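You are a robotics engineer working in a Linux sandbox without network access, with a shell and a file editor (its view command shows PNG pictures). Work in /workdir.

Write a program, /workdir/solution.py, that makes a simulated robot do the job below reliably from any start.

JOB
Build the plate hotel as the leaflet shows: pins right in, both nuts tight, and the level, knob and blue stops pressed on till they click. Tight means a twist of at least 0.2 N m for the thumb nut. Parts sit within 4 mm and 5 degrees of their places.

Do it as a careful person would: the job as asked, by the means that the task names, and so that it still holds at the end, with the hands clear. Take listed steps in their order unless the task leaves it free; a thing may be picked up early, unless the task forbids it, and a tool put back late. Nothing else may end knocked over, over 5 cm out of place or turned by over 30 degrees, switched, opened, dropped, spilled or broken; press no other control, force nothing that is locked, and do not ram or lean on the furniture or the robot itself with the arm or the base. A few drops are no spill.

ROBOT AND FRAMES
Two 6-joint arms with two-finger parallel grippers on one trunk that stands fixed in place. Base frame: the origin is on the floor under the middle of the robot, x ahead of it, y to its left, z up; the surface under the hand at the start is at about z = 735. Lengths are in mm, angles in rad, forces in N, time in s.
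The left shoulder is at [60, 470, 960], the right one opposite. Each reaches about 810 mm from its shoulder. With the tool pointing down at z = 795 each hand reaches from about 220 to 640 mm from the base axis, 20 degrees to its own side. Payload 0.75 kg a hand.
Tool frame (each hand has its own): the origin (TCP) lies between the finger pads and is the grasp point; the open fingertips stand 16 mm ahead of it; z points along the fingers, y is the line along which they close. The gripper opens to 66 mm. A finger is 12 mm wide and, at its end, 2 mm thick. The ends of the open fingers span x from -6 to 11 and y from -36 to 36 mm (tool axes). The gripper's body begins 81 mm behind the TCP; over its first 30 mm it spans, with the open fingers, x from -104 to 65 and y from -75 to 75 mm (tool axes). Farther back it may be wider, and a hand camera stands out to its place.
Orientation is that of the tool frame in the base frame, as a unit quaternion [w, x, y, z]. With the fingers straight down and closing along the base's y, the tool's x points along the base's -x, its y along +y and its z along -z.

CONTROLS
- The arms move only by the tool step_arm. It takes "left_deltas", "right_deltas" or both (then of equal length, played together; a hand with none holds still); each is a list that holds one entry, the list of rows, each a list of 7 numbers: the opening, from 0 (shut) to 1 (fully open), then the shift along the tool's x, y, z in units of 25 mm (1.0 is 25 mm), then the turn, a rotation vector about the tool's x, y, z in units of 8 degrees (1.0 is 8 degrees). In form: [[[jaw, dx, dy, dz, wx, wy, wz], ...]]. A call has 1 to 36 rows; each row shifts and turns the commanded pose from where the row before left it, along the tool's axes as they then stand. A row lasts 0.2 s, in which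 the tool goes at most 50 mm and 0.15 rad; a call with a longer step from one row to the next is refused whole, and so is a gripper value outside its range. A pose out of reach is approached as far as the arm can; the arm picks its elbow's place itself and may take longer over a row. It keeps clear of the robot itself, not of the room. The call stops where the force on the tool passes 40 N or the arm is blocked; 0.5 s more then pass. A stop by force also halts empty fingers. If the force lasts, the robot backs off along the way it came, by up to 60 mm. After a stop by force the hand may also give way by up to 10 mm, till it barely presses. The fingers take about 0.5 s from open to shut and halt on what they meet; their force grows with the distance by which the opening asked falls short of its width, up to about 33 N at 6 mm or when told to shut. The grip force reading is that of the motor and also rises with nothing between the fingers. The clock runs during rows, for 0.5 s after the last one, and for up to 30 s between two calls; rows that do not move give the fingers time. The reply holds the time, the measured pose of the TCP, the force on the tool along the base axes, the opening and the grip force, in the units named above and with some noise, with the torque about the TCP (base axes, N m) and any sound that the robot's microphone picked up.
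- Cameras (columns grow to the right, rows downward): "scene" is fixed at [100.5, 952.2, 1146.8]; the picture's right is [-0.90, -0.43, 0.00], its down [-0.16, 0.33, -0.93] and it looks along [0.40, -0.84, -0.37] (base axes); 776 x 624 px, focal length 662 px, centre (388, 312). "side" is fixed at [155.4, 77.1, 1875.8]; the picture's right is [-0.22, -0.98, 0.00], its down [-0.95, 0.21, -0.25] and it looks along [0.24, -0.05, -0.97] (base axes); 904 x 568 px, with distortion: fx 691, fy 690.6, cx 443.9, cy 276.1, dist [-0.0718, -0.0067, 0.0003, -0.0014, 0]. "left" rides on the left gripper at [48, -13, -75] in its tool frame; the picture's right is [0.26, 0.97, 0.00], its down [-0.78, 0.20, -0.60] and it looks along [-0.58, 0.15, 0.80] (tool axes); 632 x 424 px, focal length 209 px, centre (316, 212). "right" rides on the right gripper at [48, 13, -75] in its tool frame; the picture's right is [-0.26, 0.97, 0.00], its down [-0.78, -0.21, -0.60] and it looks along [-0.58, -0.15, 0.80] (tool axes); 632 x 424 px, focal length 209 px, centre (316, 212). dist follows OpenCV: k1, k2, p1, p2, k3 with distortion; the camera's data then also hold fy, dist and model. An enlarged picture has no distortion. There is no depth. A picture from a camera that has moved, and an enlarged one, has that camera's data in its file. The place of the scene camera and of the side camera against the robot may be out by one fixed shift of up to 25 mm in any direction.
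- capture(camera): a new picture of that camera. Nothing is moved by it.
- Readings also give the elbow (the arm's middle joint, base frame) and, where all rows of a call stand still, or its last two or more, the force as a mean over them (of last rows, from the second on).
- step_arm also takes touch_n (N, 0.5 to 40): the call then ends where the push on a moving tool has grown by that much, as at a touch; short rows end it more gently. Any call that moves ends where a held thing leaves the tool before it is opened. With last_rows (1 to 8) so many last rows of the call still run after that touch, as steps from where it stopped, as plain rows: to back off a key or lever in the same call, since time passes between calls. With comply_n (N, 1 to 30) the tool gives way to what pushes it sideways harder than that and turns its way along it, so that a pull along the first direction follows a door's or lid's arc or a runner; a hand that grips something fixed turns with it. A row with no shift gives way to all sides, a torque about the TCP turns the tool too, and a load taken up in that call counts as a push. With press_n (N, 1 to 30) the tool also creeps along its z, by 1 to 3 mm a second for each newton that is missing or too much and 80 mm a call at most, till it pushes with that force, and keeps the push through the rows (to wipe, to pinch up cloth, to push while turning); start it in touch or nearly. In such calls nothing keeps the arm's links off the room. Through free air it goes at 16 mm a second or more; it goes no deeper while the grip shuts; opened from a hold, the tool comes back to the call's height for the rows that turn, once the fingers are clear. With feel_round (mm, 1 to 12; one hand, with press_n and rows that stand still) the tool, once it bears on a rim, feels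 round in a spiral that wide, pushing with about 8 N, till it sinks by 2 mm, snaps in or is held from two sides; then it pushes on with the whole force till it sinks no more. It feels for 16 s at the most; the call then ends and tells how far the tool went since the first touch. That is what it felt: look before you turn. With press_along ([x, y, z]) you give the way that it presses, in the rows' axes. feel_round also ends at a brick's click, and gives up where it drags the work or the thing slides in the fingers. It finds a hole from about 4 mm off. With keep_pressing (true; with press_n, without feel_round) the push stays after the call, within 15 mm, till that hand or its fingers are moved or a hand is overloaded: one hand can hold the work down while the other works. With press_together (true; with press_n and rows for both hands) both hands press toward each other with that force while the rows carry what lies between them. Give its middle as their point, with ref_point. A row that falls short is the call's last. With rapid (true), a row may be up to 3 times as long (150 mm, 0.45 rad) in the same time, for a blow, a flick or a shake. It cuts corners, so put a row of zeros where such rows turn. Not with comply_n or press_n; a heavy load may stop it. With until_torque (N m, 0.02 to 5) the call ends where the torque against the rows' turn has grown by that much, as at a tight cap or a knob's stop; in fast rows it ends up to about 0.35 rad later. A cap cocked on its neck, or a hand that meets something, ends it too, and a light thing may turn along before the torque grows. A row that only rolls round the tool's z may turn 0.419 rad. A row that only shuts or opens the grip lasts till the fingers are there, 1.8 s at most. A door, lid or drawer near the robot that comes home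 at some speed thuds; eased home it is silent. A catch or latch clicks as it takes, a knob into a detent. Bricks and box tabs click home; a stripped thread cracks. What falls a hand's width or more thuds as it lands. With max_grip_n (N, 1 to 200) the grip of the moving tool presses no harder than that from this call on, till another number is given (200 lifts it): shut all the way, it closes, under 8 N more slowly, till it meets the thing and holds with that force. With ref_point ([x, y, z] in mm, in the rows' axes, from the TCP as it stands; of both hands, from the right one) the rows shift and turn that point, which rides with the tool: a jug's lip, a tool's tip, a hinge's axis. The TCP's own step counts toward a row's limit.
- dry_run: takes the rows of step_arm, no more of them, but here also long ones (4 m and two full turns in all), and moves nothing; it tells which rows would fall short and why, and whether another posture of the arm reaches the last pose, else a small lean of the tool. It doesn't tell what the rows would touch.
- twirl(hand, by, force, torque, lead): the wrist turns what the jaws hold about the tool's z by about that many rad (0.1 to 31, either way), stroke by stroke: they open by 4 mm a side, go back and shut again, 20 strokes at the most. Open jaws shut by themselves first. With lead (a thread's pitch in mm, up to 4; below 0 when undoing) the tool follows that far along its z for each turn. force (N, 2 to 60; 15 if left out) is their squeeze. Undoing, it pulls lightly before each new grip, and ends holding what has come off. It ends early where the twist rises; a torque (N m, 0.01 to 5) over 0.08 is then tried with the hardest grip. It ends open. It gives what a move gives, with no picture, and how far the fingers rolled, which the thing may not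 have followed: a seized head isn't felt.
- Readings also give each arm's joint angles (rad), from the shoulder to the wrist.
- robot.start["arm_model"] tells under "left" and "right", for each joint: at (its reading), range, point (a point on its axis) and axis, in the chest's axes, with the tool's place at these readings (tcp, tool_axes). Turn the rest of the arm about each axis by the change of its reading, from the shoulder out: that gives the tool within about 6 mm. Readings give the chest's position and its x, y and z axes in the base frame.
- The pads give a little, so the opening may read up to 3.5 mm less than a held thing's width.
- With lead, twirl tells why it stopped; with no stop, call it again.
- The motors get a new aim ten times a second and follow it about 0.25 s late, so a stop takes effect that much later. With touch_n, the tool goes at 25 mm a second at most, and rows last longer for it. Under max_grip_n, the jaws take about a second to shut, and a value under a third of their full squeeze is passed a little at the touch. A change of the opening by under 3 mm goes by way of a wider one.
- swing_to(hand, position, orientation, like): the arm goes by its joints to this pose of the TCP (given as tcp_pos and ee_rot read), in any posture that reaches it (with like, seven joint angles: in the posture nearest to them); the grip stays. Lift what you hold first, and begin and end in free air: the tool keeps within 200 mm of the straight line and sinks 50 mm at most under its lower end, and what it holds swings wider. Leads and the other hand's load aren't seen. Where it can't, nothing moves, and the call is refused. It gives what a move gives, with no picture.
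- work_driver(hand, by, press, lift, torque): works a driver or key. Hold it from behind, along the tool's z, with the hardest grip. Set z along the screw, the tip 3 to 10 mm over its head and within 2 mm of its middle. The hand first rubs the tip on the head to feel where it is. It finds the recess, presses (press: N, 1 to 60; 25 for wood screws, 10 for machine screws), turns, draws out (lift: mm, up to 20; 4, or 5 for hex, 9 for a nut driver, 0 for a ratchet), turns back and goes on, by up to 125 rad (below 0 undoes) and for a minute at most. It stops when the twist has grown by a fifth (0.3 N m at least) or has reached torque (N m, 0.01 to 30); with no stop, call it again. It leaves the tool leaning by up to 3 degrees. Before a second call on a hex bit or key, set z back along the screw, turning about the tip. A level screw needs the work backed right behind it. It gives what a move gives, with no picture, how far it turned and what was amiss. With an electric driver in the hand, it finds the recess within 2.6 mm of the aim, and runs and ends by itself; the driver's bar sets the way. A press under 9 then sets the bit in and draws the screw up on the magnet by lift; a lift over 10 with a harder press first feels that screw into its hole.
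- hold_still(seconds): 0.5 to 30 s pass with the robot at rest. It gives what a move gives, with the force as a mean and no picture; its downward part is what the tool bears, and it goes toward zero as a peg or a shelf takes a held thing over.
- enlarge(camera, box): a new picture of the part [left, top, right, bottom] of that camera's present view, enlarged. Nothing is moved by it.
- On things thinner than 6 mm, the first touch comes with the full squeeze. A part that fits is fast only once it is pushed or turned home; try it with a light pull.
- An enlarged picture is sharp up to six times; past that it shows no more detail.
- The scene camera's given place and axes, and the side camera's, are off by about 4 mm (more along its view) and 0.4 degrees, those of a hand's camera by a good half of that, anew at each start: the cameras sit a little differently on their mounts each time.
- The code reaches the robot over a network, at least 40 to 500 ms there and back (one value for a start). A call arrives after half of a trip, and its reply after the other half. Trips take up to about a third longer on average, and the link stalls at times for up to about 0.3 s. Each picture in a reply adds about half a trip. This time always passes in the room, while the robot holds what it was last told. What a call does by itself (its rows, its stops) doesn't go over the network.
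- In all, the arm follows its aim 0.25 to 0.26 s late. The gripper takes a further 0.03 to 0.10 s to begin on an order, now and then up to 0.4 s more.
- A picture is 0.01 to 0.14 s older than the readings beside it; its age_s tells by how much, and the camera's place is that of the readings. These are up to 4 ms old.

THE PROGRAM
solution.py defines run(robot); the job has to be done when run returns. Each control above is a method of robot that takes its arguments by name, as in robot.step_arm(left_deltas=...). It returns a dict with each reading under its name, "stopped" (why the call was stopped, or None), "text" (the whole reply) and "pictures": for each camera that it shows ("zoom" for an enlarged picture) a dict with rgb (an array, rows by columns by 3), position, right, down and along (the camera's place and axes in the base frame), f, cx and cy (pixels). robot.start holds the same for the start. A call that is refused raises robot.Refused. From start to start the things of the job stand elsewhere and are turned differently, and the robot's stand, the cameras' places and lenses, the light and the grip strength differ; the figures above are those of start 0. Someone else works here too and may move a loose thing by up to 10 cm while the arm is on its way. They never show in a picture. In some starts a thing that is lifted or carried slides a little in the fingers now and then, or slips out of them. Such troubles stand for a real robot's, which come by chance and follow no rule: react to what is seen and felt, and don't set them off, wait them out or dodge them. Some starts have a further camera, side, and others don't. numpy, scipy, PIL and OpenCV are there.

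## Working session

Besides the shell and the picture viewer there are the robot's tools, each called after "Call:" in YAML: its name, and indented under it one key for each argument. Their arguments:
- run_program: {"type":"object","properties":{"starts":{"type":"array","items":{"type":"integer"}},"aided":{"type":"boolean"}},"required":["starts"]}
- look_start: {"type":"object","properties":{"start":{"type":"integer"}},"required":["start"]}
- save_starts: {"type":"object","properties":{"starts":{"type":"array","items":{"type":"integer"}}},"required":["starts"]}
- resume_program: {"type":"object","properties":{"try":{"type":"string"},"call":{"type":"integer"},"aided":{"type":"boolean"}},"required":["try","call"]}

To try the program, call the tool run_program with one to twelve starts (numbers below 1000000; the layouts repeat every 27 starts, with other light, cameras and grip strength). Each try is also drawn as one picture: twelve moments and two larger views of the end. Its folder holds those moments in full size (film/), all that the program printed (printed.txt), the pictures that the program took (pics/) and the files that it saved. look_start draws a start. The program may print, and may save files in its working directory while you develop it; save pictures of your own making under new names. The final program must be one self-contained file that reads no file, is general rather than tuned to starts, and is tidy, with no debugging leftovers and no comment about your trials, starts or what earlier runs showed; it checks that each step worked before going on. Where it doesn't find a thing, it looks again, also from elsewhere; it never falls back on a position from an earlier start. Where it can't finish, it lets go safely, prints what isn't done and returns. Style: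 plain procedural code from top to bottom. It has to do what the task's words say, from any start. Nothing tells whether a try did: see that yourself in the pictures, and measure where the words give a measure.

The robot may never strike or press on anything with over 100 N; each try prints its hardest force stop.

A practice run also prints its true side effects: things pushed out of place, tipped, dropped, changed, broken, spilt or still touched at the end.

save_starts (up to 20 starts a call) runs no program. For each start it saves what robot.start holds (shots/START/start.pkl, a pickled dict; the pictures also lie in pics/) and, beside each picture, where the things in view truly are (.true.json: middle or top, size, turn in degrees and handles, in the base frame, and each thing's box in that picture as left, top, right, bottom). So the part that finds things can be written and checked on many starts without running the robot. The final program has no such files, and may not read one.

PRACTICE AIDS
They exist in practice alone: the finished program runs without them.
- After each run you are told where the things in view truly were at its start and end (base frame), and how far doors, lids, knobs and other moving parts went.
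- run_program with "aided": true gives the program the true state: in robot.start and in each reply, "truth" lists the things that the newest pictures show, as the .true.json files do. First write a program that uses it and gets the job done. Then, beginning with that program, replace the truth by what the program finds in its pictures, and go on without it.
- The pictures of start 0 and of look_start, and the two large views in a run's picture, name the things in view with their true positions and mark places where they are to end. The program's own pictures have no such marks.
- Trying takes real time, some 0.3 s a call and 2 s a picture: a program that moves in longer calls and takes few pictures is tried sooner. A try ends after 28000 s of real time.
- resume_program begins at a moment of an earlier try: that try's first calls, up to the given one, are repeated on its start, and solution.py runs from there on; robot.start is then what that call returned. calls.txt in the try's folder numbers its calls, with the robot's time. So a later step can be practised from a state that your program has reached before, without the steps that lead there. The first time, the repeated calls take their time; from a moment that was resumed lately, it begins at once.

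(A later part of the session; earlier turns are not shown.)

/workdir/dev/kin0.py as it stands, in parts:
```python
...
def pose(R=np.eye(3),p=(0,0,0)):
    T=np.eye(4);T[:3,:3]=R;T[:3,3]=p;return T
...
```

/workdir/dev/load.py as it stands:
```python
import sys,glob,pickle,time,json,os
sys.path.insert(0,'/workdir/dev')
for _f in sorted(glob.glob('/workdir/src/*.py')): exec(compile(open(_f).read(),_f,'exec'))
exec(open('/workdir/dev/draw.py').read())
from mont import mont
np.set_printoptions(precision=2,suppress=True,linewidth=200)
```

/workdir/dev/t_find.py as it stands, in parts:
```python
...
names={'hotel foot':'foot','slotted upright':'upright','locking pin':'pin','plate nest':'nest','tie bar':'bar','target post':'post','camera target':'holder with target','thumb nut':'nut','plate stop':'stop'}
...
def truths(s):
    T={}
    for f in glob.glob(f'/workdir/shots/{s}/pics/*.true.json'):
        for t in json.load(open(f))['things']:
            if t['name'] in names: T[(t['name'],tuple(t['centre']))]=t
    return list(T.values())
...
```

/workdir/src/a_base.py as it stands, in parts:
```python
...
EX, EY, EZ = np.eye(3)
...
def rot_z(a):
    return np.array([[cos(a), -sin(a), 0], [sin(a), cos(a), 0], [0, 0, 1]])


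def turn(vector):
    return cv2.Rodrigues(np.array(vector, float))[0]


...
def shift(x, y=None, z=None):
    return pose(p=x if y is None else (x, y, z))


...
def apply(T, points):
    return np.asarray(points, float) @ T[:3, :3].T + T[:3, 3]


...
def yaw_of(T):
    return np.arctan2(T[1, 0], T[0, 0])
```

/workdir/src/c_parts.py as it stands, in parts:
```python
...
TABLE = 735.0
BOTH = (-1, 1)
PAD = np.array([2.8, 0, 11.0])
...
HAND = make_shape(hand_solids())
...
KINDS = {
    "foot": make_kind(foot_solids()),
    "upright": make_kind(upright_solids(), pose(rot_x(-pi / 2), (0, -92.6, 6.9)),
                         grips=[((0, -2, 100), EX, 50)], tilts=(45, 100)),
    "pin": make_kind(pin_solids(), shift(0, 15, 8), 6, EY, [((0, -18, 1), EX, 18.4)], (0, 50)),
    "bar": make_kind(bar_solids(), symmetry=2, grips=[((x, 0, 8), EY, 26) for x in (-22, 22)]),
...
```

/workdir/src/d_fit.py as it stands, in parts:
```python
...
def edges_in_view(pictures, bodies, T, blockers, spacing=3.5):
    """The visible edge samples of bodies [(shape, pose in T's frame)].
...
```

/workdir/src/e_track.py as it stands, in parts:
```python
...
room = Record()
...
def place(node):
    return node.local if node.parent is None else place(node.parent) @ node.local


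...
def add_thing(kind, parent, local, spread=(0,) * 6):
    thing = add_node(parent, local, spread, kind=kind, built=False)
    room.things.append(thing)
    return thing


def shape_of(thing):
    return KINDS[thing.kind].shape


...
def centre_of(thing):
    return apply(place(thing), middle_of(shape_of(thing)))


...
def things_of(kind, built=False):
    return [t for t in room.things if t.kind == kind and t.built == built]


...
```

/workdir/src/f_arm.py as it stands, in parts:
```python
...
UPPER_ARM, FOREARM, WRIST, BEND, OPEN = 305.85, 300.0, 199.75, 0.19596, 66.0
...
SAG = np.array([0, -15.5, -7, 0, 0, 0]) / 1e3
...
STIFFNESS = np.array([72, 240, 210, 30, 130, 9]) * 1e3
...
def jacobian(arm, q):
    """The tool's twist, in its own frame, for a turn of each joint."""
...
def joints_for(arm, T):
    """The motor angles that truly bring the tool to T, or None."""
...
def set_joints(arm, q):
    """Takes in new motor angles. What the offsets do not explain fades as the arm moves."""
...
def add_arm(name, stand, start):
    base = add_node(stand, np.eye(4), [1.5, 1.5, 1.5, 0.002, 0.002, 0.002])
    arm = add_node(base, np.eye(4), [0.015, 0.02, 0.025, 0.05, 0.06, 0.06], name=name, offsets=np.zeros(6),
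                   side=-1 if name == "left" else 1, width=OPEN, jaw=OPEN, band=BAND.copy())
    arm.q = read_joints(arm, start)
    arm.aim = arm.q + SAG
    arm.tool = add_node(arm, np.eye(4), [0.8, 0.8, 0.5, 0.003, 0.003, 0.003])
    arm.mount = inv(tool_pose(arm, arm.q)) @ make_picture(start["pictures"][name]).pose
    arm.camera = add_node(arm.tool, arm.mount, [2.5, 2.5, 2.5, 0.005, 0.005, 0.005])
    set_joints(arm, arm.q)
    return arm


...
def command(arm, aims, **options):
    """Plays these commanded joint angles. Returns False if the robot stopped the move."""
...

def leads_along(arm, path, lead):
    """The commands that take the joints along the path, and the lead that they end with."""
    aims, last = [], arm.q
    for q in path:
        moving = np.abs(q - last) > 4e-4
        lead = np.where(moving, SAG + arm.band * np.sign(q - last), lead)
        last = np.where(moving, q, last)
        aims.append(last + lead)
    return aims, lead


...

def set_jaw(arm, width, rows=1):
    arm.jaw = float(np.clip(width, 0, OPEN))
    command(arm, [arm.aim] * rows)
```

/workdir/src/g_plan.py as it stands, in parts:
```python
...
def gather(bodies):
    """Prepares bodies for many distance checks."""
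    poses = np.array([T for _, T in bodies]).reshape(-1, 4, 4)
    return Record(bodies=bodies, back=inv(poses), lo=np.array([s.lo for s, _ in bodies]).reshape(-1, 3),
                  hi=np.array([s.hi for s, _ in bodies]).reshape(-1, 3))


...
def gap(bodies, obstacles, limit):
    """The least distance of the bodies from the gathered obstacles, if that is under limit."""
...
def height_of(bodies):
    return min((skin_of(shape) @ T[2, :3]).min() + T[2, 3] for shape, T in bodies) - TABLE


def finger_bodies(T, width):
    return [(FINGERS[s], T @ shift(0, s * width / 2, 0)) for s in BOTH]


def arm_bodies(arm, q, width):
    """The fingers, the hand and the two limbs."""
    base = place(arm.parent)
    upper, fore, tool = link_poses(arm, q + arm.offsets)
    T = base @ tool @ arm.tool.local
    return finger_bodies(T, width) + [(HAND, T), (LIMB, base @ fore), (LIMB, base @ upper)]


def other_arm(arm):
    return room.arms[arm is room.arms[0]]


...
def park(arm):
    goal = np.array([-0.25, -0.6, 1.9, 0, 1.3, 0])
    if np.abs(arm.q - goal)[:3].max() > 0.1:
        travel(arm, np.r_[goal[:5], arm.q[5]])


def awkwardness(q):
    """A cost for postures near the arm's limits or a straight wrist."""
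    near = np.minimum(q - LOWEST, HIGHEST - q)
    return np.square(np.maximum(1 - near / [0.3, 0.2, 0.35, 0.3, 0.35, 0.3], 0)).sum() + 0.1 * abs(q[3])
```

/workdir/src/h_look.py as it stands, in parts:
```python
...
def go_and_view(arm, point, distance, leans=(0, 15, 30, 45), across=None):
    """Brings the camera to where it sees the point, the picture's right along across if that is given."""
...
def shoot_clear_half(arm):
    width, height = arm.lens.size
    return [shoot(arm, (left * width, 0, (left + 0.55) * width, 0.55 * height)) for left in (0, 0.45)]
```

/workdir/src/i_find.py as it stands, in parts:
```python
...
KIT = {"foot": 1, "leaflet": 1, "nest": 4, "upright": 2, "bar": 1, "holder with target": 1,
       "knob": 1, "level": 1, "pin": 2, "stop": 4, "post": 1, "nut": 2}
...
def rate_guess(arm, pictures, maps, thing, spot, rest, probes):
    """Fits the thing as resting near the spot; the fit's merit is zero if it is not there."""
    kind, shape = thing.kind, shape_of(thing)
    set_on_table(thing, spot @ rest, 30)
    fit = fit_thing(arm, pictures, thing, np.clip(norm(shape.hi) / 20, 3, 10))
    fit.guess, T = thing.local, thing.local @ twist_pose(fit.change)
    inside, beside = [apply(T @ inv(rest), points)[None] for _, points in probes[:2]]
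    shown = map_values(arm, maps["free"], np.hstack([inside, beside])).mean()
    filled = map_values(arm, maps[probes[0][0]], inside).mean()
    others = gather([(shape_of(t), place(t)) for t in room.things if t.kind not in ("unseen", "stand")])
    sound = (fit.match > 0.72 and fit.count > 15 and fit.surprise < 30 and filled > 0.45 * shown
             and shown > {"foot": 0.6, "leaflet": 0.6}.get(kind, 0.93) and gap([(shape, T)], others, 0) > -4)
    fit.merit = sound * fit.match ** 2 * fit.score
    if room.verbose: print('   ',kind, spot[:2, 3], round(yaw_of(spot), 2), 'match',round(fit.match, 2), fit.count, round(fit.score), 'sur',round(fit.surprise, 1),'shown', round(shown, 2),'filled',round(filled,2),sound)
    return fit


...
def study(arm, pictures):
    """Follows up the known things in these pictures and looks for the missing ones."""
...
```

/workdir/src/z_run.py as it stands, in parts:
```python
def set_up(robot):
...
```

View /workdir/v/a.png

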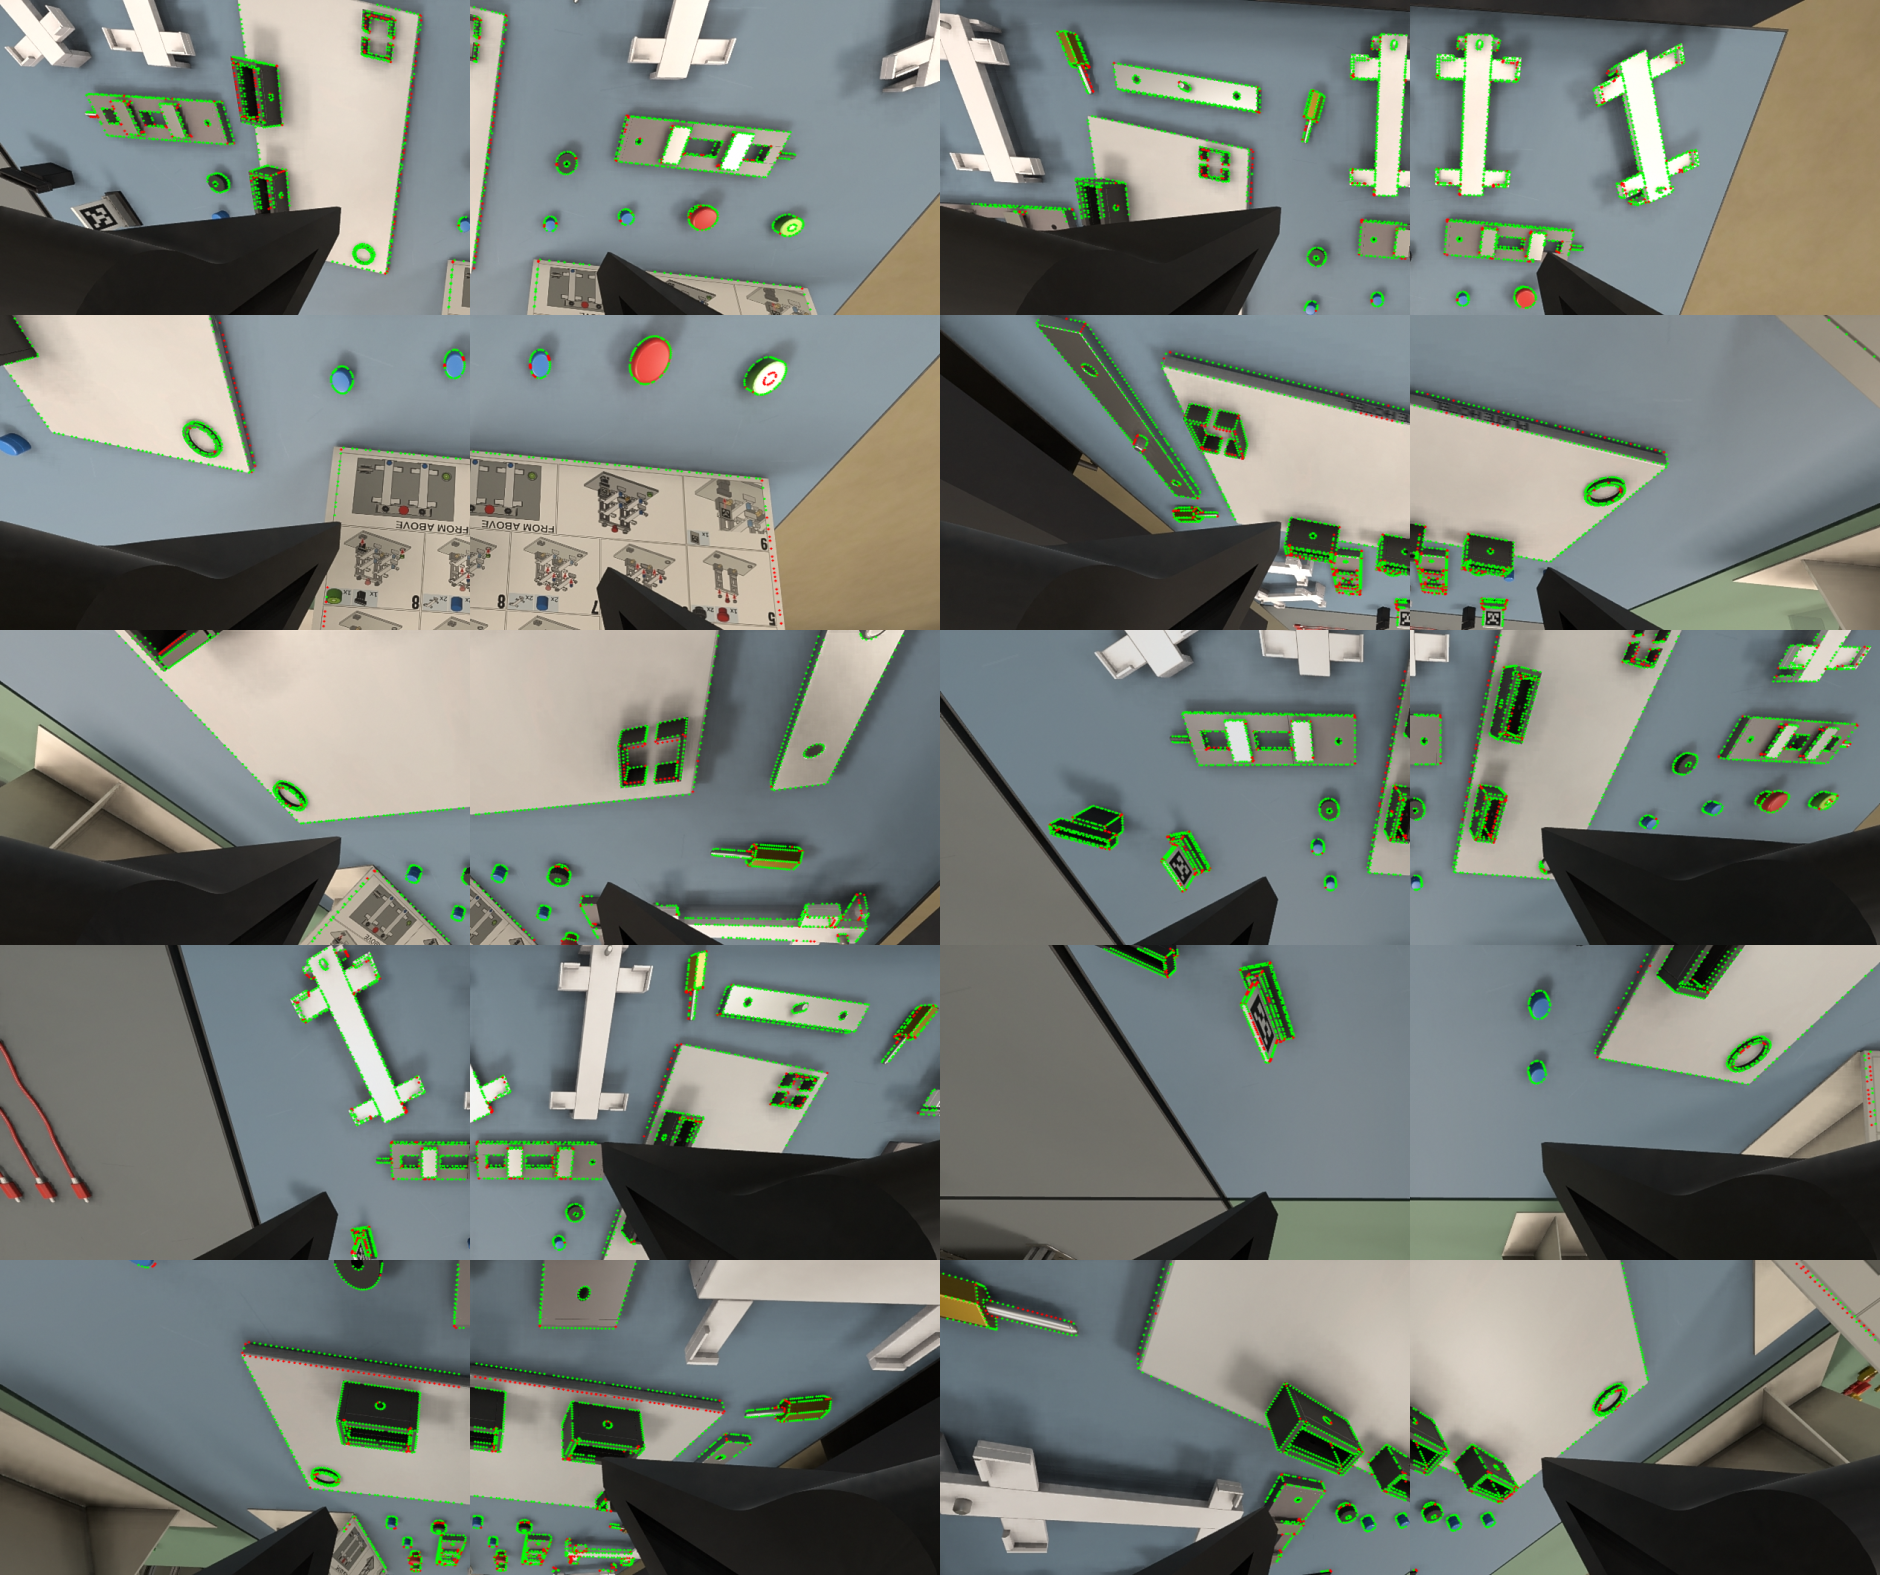

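```bash
cd /workdir && python - <<'EOF'
p='src/i_find.py';s=open(p).read()
s=s.replace('''{"foot": 0.6, "leaflet": 0.6}.get(kind, 0.93)''','''{"foot": 0.6, "leaflet": 0.6, "nest": 0.75, "upright": 0.75}.get(kind, 0.93)
            ''')
s+='''

SURVEY = [((480, 130), 430, (0, 15, 30), 0), ((330, 280), 420, (0, 15), 0), ((660, 280), 400, (0, 15, 30), 0),
          ((470, 60), 300, (45,), 1), ((470, 60), 300, (45,), -1)]
SECOND_LOOKS = [((x, y), 330, (0, 15, 30), quarter) for quarter in (0, 2)
                for x, y in ((700, 480), (300, 480), (500, 450), (290, 80), (720, 100), (520, 200))]


def scan(arm, views, needed=None):
    """Studies the table from these views on the arm's side, all of them or while needed() holds."""
    for (x, y), distance, leans, quarter in views:
        if needed is None or needed():
            arm.jaw = OPEN
            across = rot_z(arm.side * quarter * pi / 2) @ EY
            if go_and_view(arm, (x, -arm.side * y, TABLE), distance, leans, across):
                study(arm, shoot_clear_half(arm))


def look_for(kinds):
    """Searches the table for the missing things of these kinds."""
    def needed():
        return any(t.kind in kinds for t in room.missing)
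    for views, arm in itertools.product((SECOND_LOOKS[:6], SURVEY[:3] + SECOND_LOOKS[6:]), room.arms[::-1]):
        if needed():
            park(other_arm(arm))
            scan(arm, views, needed)
    return not needed()


def survey():
    """Finds the kit and, from seeing it in many postures, the arms' offsets."""
    unseen = add_thing("unseen", None, np.eye(4))
    for arm in room.arms:
        park(other_arm(arm))
        scan(arm, SURVEY)
    look_for(KIT)
    room.things.remove(unseen)
'''
open(p,'w').write(s)

p='src/f_arm.py';s=open(p).read()
a=s.index('def leads_along');b=s.index('def set_jaw')
s=s[:a]+'''def lead_along(arm, path):
    """The commands that take the joints along the path; the arm's lead is kept up to date."""
    aims, last = [], arm.aim - arm.lead
    for q in path:
        moving = np.abs(q - last) > 4e-4
        arm.lead = np.where(moving, SAG + arm.band * np.sign(q - last), arm.lead)
        last = np.where(moving, q, last)
        aims.append(last + arm.lead)
    return aims


def follow(arm, path):
    """Moves through free air along the path of joint angles."""
    arm.lead = arm.aim - arm.q
    aims = lead_along(arm, path)
    arm.lead = np.clip(arm.lead, SAG - arm.band, SAG + arm.band)
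    done = command(arm, aims + aims[-1:])
    arm.aim = arm.q + arm.lead
    return done


def bear_on(arm, path, force=(0,) * 6):
    """Commands the path although something may hold the tool back, and adds a wrench in the tool's frame."""
    extra = jacobian(arm, arm.q).T @ force / STIFFNESS
    aims = lead_along(arm, path)
    aims = [q + arm.extra + (extra - arm.extra) * (k + 1) / len(aims) for k, q in enumerate(aims)]
    arm.lead, arm.extra = arm.lead + extra, extra
    return command(arm, aims + aims[-1:])


def relax(arm):
    """Takes all push off the tool, which stays where it is."""
    arm.lead = SAG
    command(arm, [(arm.aim + arm.q + SAG) / 2, arm.q + SAG])


'''+s[b:]
s=s.replace('''    extra = jacobian(arm, arm.q).T @ force / STIFFNESS
    aims = lead_along(arm, path)
    aims = [q + arm.extra + (extra - arm.extra) * (k + 1) / len(aims) for k, q in enumerate(aims)]
    arm.lead, arm.extra = arm.lead + extra, extra
    return command(arm, aims + aims[-1:])
''','''    aims = lead_along(arm, path)
    return command(arm, aims + aims[-1:])


def press(arm, wrench, rows=3):
    """Pushes with this force and torque (N and N mm, in the tool's frame) from where the tool is."""
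    torque = jacobian(arm, arm.q).T @ wrench / STIFFNESS
    arm.lead = SAG + torque + arm.band * np.tanh(torque / arm.band)
    aims = [arm.aim + (arm.q + arm.lead - arm.aim) * (k + 1) / rows for k in range(rows)]
    return command(arm, aims + aims[-1:])
''').replace('''def bear_on(arm, path, force=(0,) * 6):
    """Commands the path although something may hold the tool back, and adds a wrench in the tool's frame."""''','''def bear_on(arm, path):
    """Commands the path although something may hold the tool back."""''')
s=s.replace("            arm.aim = arm.q + SAG\n","            arm.aim, arm.lead = arm.q + SAG, SAG\n").replace("    arm.aim = arm.q + SAG\n    arm.tool","    arm.aim, arm.lead = arm.q + SAG, SAG\n    arm.tool")
open(p,'w').write(s)
EOF
cat > src/j_grip.py <<'EOF'
# ---------------------------------------------------------------- choosing a grip
# A seat says where a kind of part belongs in a parent. The part enters along the seat's way,
# by its depth, and waits for that at the stage.

BACK_OFF, SPARE = 65, 14


def make_seat(kind, parent, at, depth, force, way=-EZ, aside=None):
    stage = -way * (depth + 28) if aside is None else aside - way * (depth + 8)
    return Record(kind=kind, parent=parent, local=shift(at), depth=depth, force=force, way=way, stage=stage)


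def seat_pose(seat):
    return seat.local if seat.parent is None else place(seat.parent) @ seat.local


def grips_of(kind):
    """The tool's poses on the part, each with the width that it grips."""
    found = []
    for (point, across, width), angle, flip in itertools.product(KINDS[kind].grips, np.arange(48) * pi / 24, BOTH):
        along, closing = turn(across * angle) @ -EZ, flip * across
        R = np.c_[np.cross(closing, along), closing, along]
        if len(KINDS[kind].turns) != 24 or angle < pi:
            found.append((pose(R, point - R @ PAD), width))
    return found


def lean_of(T):
    return np.arccos(np.clip(-T[2, 2], -1, 1))


def reach_through(arm, poses):
    """The joint angles for these tool poses and their awkwardness, if they join up."""
    path = []
    for T in poses:
        path.append(joints_for(arm, T))
        if path[-1] is None or np.abs(path[-1] - path[0]).max() > 1.1:
            return None
    return Record(poses=poses, path=path, cost=max(awkwardness(q) for q in path))


def pick_options(arm, T, kind, grip):
    """Ways to take a part at T by this grip: tool poses for gripping, coming and lifting."""
    found = []
    for symmetry in KINDS[kind].turns:
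        tool = T @ symmetry @ grip
        if lean_of(tool) < radians(62):
            option = reach_through(arm, [tool, tool @ shift(0, 0, -BACK_OFF), shift(0, 0, 45) @ tool])
            if option:
                option.symmetry = symmetry
                option.cost += 0.6 * lean_of(tool) ** 2
                found.append(option)
    return sorted(found, key=lambda option: option.cost)


def seat_options(arm, seat, grip):
    """Ways to seat a part by this grip: tool poses for seated, leaving and waiting at the stage."""
    found, goal, (least, most) = [], seat_pose(seat), KINDS[seat.kind].tilts
    for symmetry in KINDS[seat.kind].turns:
        tool = goal @ symmetry @ grip
        if least <= lean_of(tool) <= most:
            option = reach_through(arm, [tool, tool @ shift(0, 0, -50), shift(goal[:3, :3] @ seat.stage) @ tool])
            if option:
                option.symmetry = symmetry
                found.append(option)
    return sorted(found, key=lambda option: option.cost)


def crowding(arm, option, width, obstacles):
    """A cost for passing close to things; infinite if the hand would touch one."""
    q, cost = option.path, 0
    for angles in q[0], (q[0] + q[1]) / 2, q[1], q[2]:
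        bodies = arm_bodies(arm, angles, min(width + SPARE, OPEN))
        tips, hand = gap(bodies[:2], obstacles, 9), gap(bodies[2:4], obstacles, min(20, height_of(bodies[2:4])))
        if tips < 2 or hand < 7 or height_of(bodies[:2]) < 2:
            return np.inf
        cost = max(cost, (9 - tips) / 5 + (20 - hand) / 12)
    return cost


def seen_near(arm, shape, T, point, blockers):
    """How many of the shape's edge samples near a point show; all as seen from the camera."""
    edges = edges_in_view([arm.lens], [(shape, np.eye(4))], T, blockers, 1)
    return (norm(apply(T, edges[:, :3]) - point, axis=1) < 35).sum()


def blindness(arm, seat, option, grip, width):
    """A cost for not seeing the seat and the part's leading end from the stage."""
    if seat.parent is None:
        return 0
    back, shape, goal = inv(option.poses[2] @ arm.camera.local), KINDS[seat.kind].shape, seat_pose(seat)
    fingers = [(s, back @ T, 0.8) for s, T in finger_bodies(option.poses[2], width)]
    others = [(shape_of(t), back @ place(t), 0.3) for t in room.things if t.built and t is not seat.parent]
    part, tip = back @ option.poses[2] @ inv(grip), leading_end(seat.kind)
    counts = [seen_near(arm, shape, part, apply(part, tip), fingers),
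              seen_near(arm, shape_of(seat.parent), back @ place(seat.parent),
                        apply(back @ goal, tip - seat.depth * seat.way), fingers + others + [(shape, part, 0.3)])]
    return sum(1.5 * np.exp(-count / 25) for count in counts)


def leading_end(kind):
    return np.array({"nest": (0, 83, 0), "pin": (0, 29, 0)}.get(kind, (0, 0, 0)), float)


def best_of(options, penalty):
    """The cheapest of options that are sorted by cost, once a penalty is added."""
    best = None
    for option in options:
        if best is not None and option.cost >= best.total - 0.15:
            break
        option.total = option.cost + penalty(option)
        if option.total < (np.inf if best is None else best.total):
            best = option
    return best


def plan_move(parts, seats, arms=None):
    """The best way to bring one of the parts into one of the seats, or None."""
    kind, drafts, best = parts[0].kind, [], None
    for arm, (grip, width) in itertools.product(arms or room.arms, grips_of(kind)):
        puts = [(seat, seat_options(arm, seat, grip)) for seat in seats]
        if any(options for _, options in puts) and gap(
                finger_bodies(grip, width + 5) + [(HAND, grip)], gather([(KINDS[kind].shape, np.eye(4))]), 1) > 0:
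            for part in parts:
                picks = pick_options(arm, place(part), kind, grip)
                drafts += [Record(cost=picks[0].cost + options[0].cost, arm=arm, grip=grip, width=width, part=part,
                                  seat=seat, picks=picks, puts=options) for seat, options in puts if picks and options]
    for plan in sorted(drafts, key=lambda plan: plan.cost):
        if best is not None and plan.cost >= best.total - 0.15:
            break
        arm, obstacles = plan.arm, gather([(shape_of(t), place(t)) for t in room.things if t is not plan.part])
        plan.put = best_of(plan.puts, lambda option: crowding(arm, option, plan.width, obstacles))
        plan.pick = plan.put and best_of(plan.picks, lambda option: crowding(arm, option, plan.width, obstacles))
        if plan.pick:
            plan.total = plan.pick.total + plan.put.total + blindness(arm, plan.seat, plan.put, plan.grip, plan.width)
            if best is None or plan.total < best.total:
                best = plan
    return best
EOF
cat > dev/t_plan.py <<'EOF'
exec(open('dev/t_find.py').read().split("if __name__")[0])
def world(s,foot=None):
    st=pickle.load(open(f'shots/{s}/start.pkl','rb'));set_up(Record(start=st))
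    for a in room.arms: set_joints(a,np.array([-0.25, -0.6, 1.9, 0, 1.3, 0]))
    for t in truths(s):
        k=names[t['name']];c=t['centre'];R=rot_z(radians(t['yaw']))
        if k=='foot' and foot: c=foot;R=rot_z(-pi/2)
        m=[u for u in room.missing if u.kind==k]
        if not m: continue
        T=pose(R,(c[0],c[1],TABLE))@KINDS[k].rest;m[0].local=T
        m[0].local=shift(*(np.array(c)-centre_of(m[0]))[:2],0)@T
        room.missing.remove(m[0]);room.things.append(m[0])
    for k,p in(('knob',(530,440)),('level',(610,390)),('leaflet',(680,270)),('stop',(660,-230)),('stop',(640,-340))):
        m=[u for u in room.missing if u.kind==k]
        if m: m[0].local=pose(rot_z(-pi/2),(*p,TABLE))@KINDS[k].rest;room.missing.remove(m[0]);room.things.append(m[0])
def show(plan):
    a=plan.arm;f=lambda o:f"lean {np.degrees(lean_of(o.poses[0])):.0f} az {np.degrees(np.arctan2(o.poses[0][1,2],o.poses[0][0,2])):.0f} cam {'low' if o.poses[0][2,0]<0 else 'top'} c {o.cost:.1f}+{o.total-o.cost:.1f}"
    return f"{plan.part.kind} {a.name} | pick {f(plan.pick)} | put {f(plan.put)} | total {plan.total:.1f}"
def sim(s,verbose,foot=None):
    world(s,foot);F=things_of('foot')[0];F.built=True;log=[]
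    def do(seats):
        out=[];seats=list(seats)
        while seats:
            k=seats[0].kind;parts=things_of(k)
            if not parts: log.append(k+':none');return out
            t=time.time();plan=plan_move(parts,seats)
            if plan is None: part,seat=parts[0],seats[0];log.append(f'{k}:FAIL@{centre_of(part)[:2].round()},{np.degrees(yaw_of(place(part))):.0f}')
            else:
                part,seat=plan.part,plan.seat
                if plan.total>4: log.append(f'{k}:{plan.total:.1f}')
                if verbose: print(show(plan),round(time.time()-t,1),'s')
            part.parent,part.local,part.built=seat.parent,seat.local,True
            seats=[x for x in seats if x is not seat];out.append(part)
        return out
    ups=do([make_seat('upright',F,(x,75.8,14),40,10) for x in(-60,60)])
    do([make_seat('pin',F,(x,61.8,34),29,10,EY) for x in(-60,60)])
    bar=do([make_seat('bar',F,(0,75.8,199.2),23,5)])
    do([make_seat('nut',u,(0,0,195.2),13,5) for u in ups])
    do([make_seat('knob',bar[0],(0,0,10),12,20)])
    for p in(71.7,142):
        ns=do([make_seat('nest',u,(0,-93.1,p-21.8),21.8,5,aside=-25*EY) for u in ups])
        do([make_seat('stop',n,(0,-74.6,29.8),10,20) for n in ns])
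    post=do([make_seat('post',F,(138,-59.8,14),16,10)])
    do([make_seat('level',F,(-135.3,-59.8,14),6,20)])
    for h in things_of('holder with target'): h.kind='holder';add_thing('target',h,shift(0,0,6))
    if post: do([make_seat('target',post[0],(0,0,44),14,5)])
    print(s,place(F)[:2,3].round(),round(np.degrees(yaw_of(place(F)))),log,flush=True)
if __name__=='__main__':
    for s in sys.argv[2:]: sim(s,int(sys.argv[1]))
EOF
python dev/t_plan.py 1 3
```

```text
upright left | pick lean 23 az -84 cam low c 0.2+0.0 | put lean 68 az 0 cam top c 0.2+0.0 | total 0.5 0.1 s
upright right | pick lean 23 az 88 cam low c 0.2+0.0 | put lean 68 az 0 cam top c 0.2+0.0 | total 0.5 0.0 s
nut right | pick lean 23 az 23 cam low c 0.1+0.0 | put lean 23 az 45 cam low c 0.0+0.6 | total 1.5 0.3 s
nut left | pick lean 30 az -49 cam low c 0.2+0.0 | put lean 30 az -45 cam low c 0.1+0.6 | total 1.8 0.1 s
knob left | pick lean 45 az -105 cam low c 0.4+0.0 | put lean 45 az -45 cam low c 0.0+0.0 | total 0.5 0.1 s
nest left | pick lean 30 az 178 cam top c 0.2+0.0 | put lean 30 az 0 cam top c 0.1+0.0 | total 0.7 0.3 s
nest right | pick lean 30 az 54 cam top c 0.3+0.0 | put lean 30 az 0 cam top c 0.1+0.0 | total 0.9 0.2 s
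stop left | pick lean 0 az 0 cam top c 0.0+0.0 | put lean 0 az 0 cam top c 0.0+0.4 | total 0.7 1.9 s
stop right | pick lean 8 az 15 cam low c 0.1+0.0 | put lean 8 az 75 cam low c 0.0+0.6 | total 1.0 0.9 s
nest right | pick lean 0 az 0 cam top c 0.0+0.0 | put lean 0 az 0 cam top c 0.0+0.0 | total 0.8 0.3 s
nest left | pick lean 23 az 8 cam top c 0.4+0.0 | put lean 23 az 0 cam top c 0.0+0.0 | total 0.9 0.1 s
stop left | pick lean 8 az -64 cam top c 0.0+0.0 | put lean 8 az -105 cam top c 0.0+0.5 | total 0.9 0.9 s
stop right | pick lean 30 az 15 cam low c 0.2+0.0 | put lean 30 az 60 cam low c 0.0+0.8 | total 1.3 0.3 s
level left | pick lean 38 az 60 cam top c 0.3+0.0 | put lean 38 az -105 cam top c 0.1+1.0 | total 1.7 0.4 s
target right | pick lean 8 az 167 cam top c 0.0+0.0 | put lean 8 az 90 cam top c 0.0+0.6 | total 0.8 0.0 s
3 [455. -30.] -90 ['pin:FAIL@[278. 101.],-68', 'pin:FAIL@[ 270. -159.],-100', 'bar:FAIL@[272. -45.],-109', 'post:FAIL@[ 743. -216.],-5']
```

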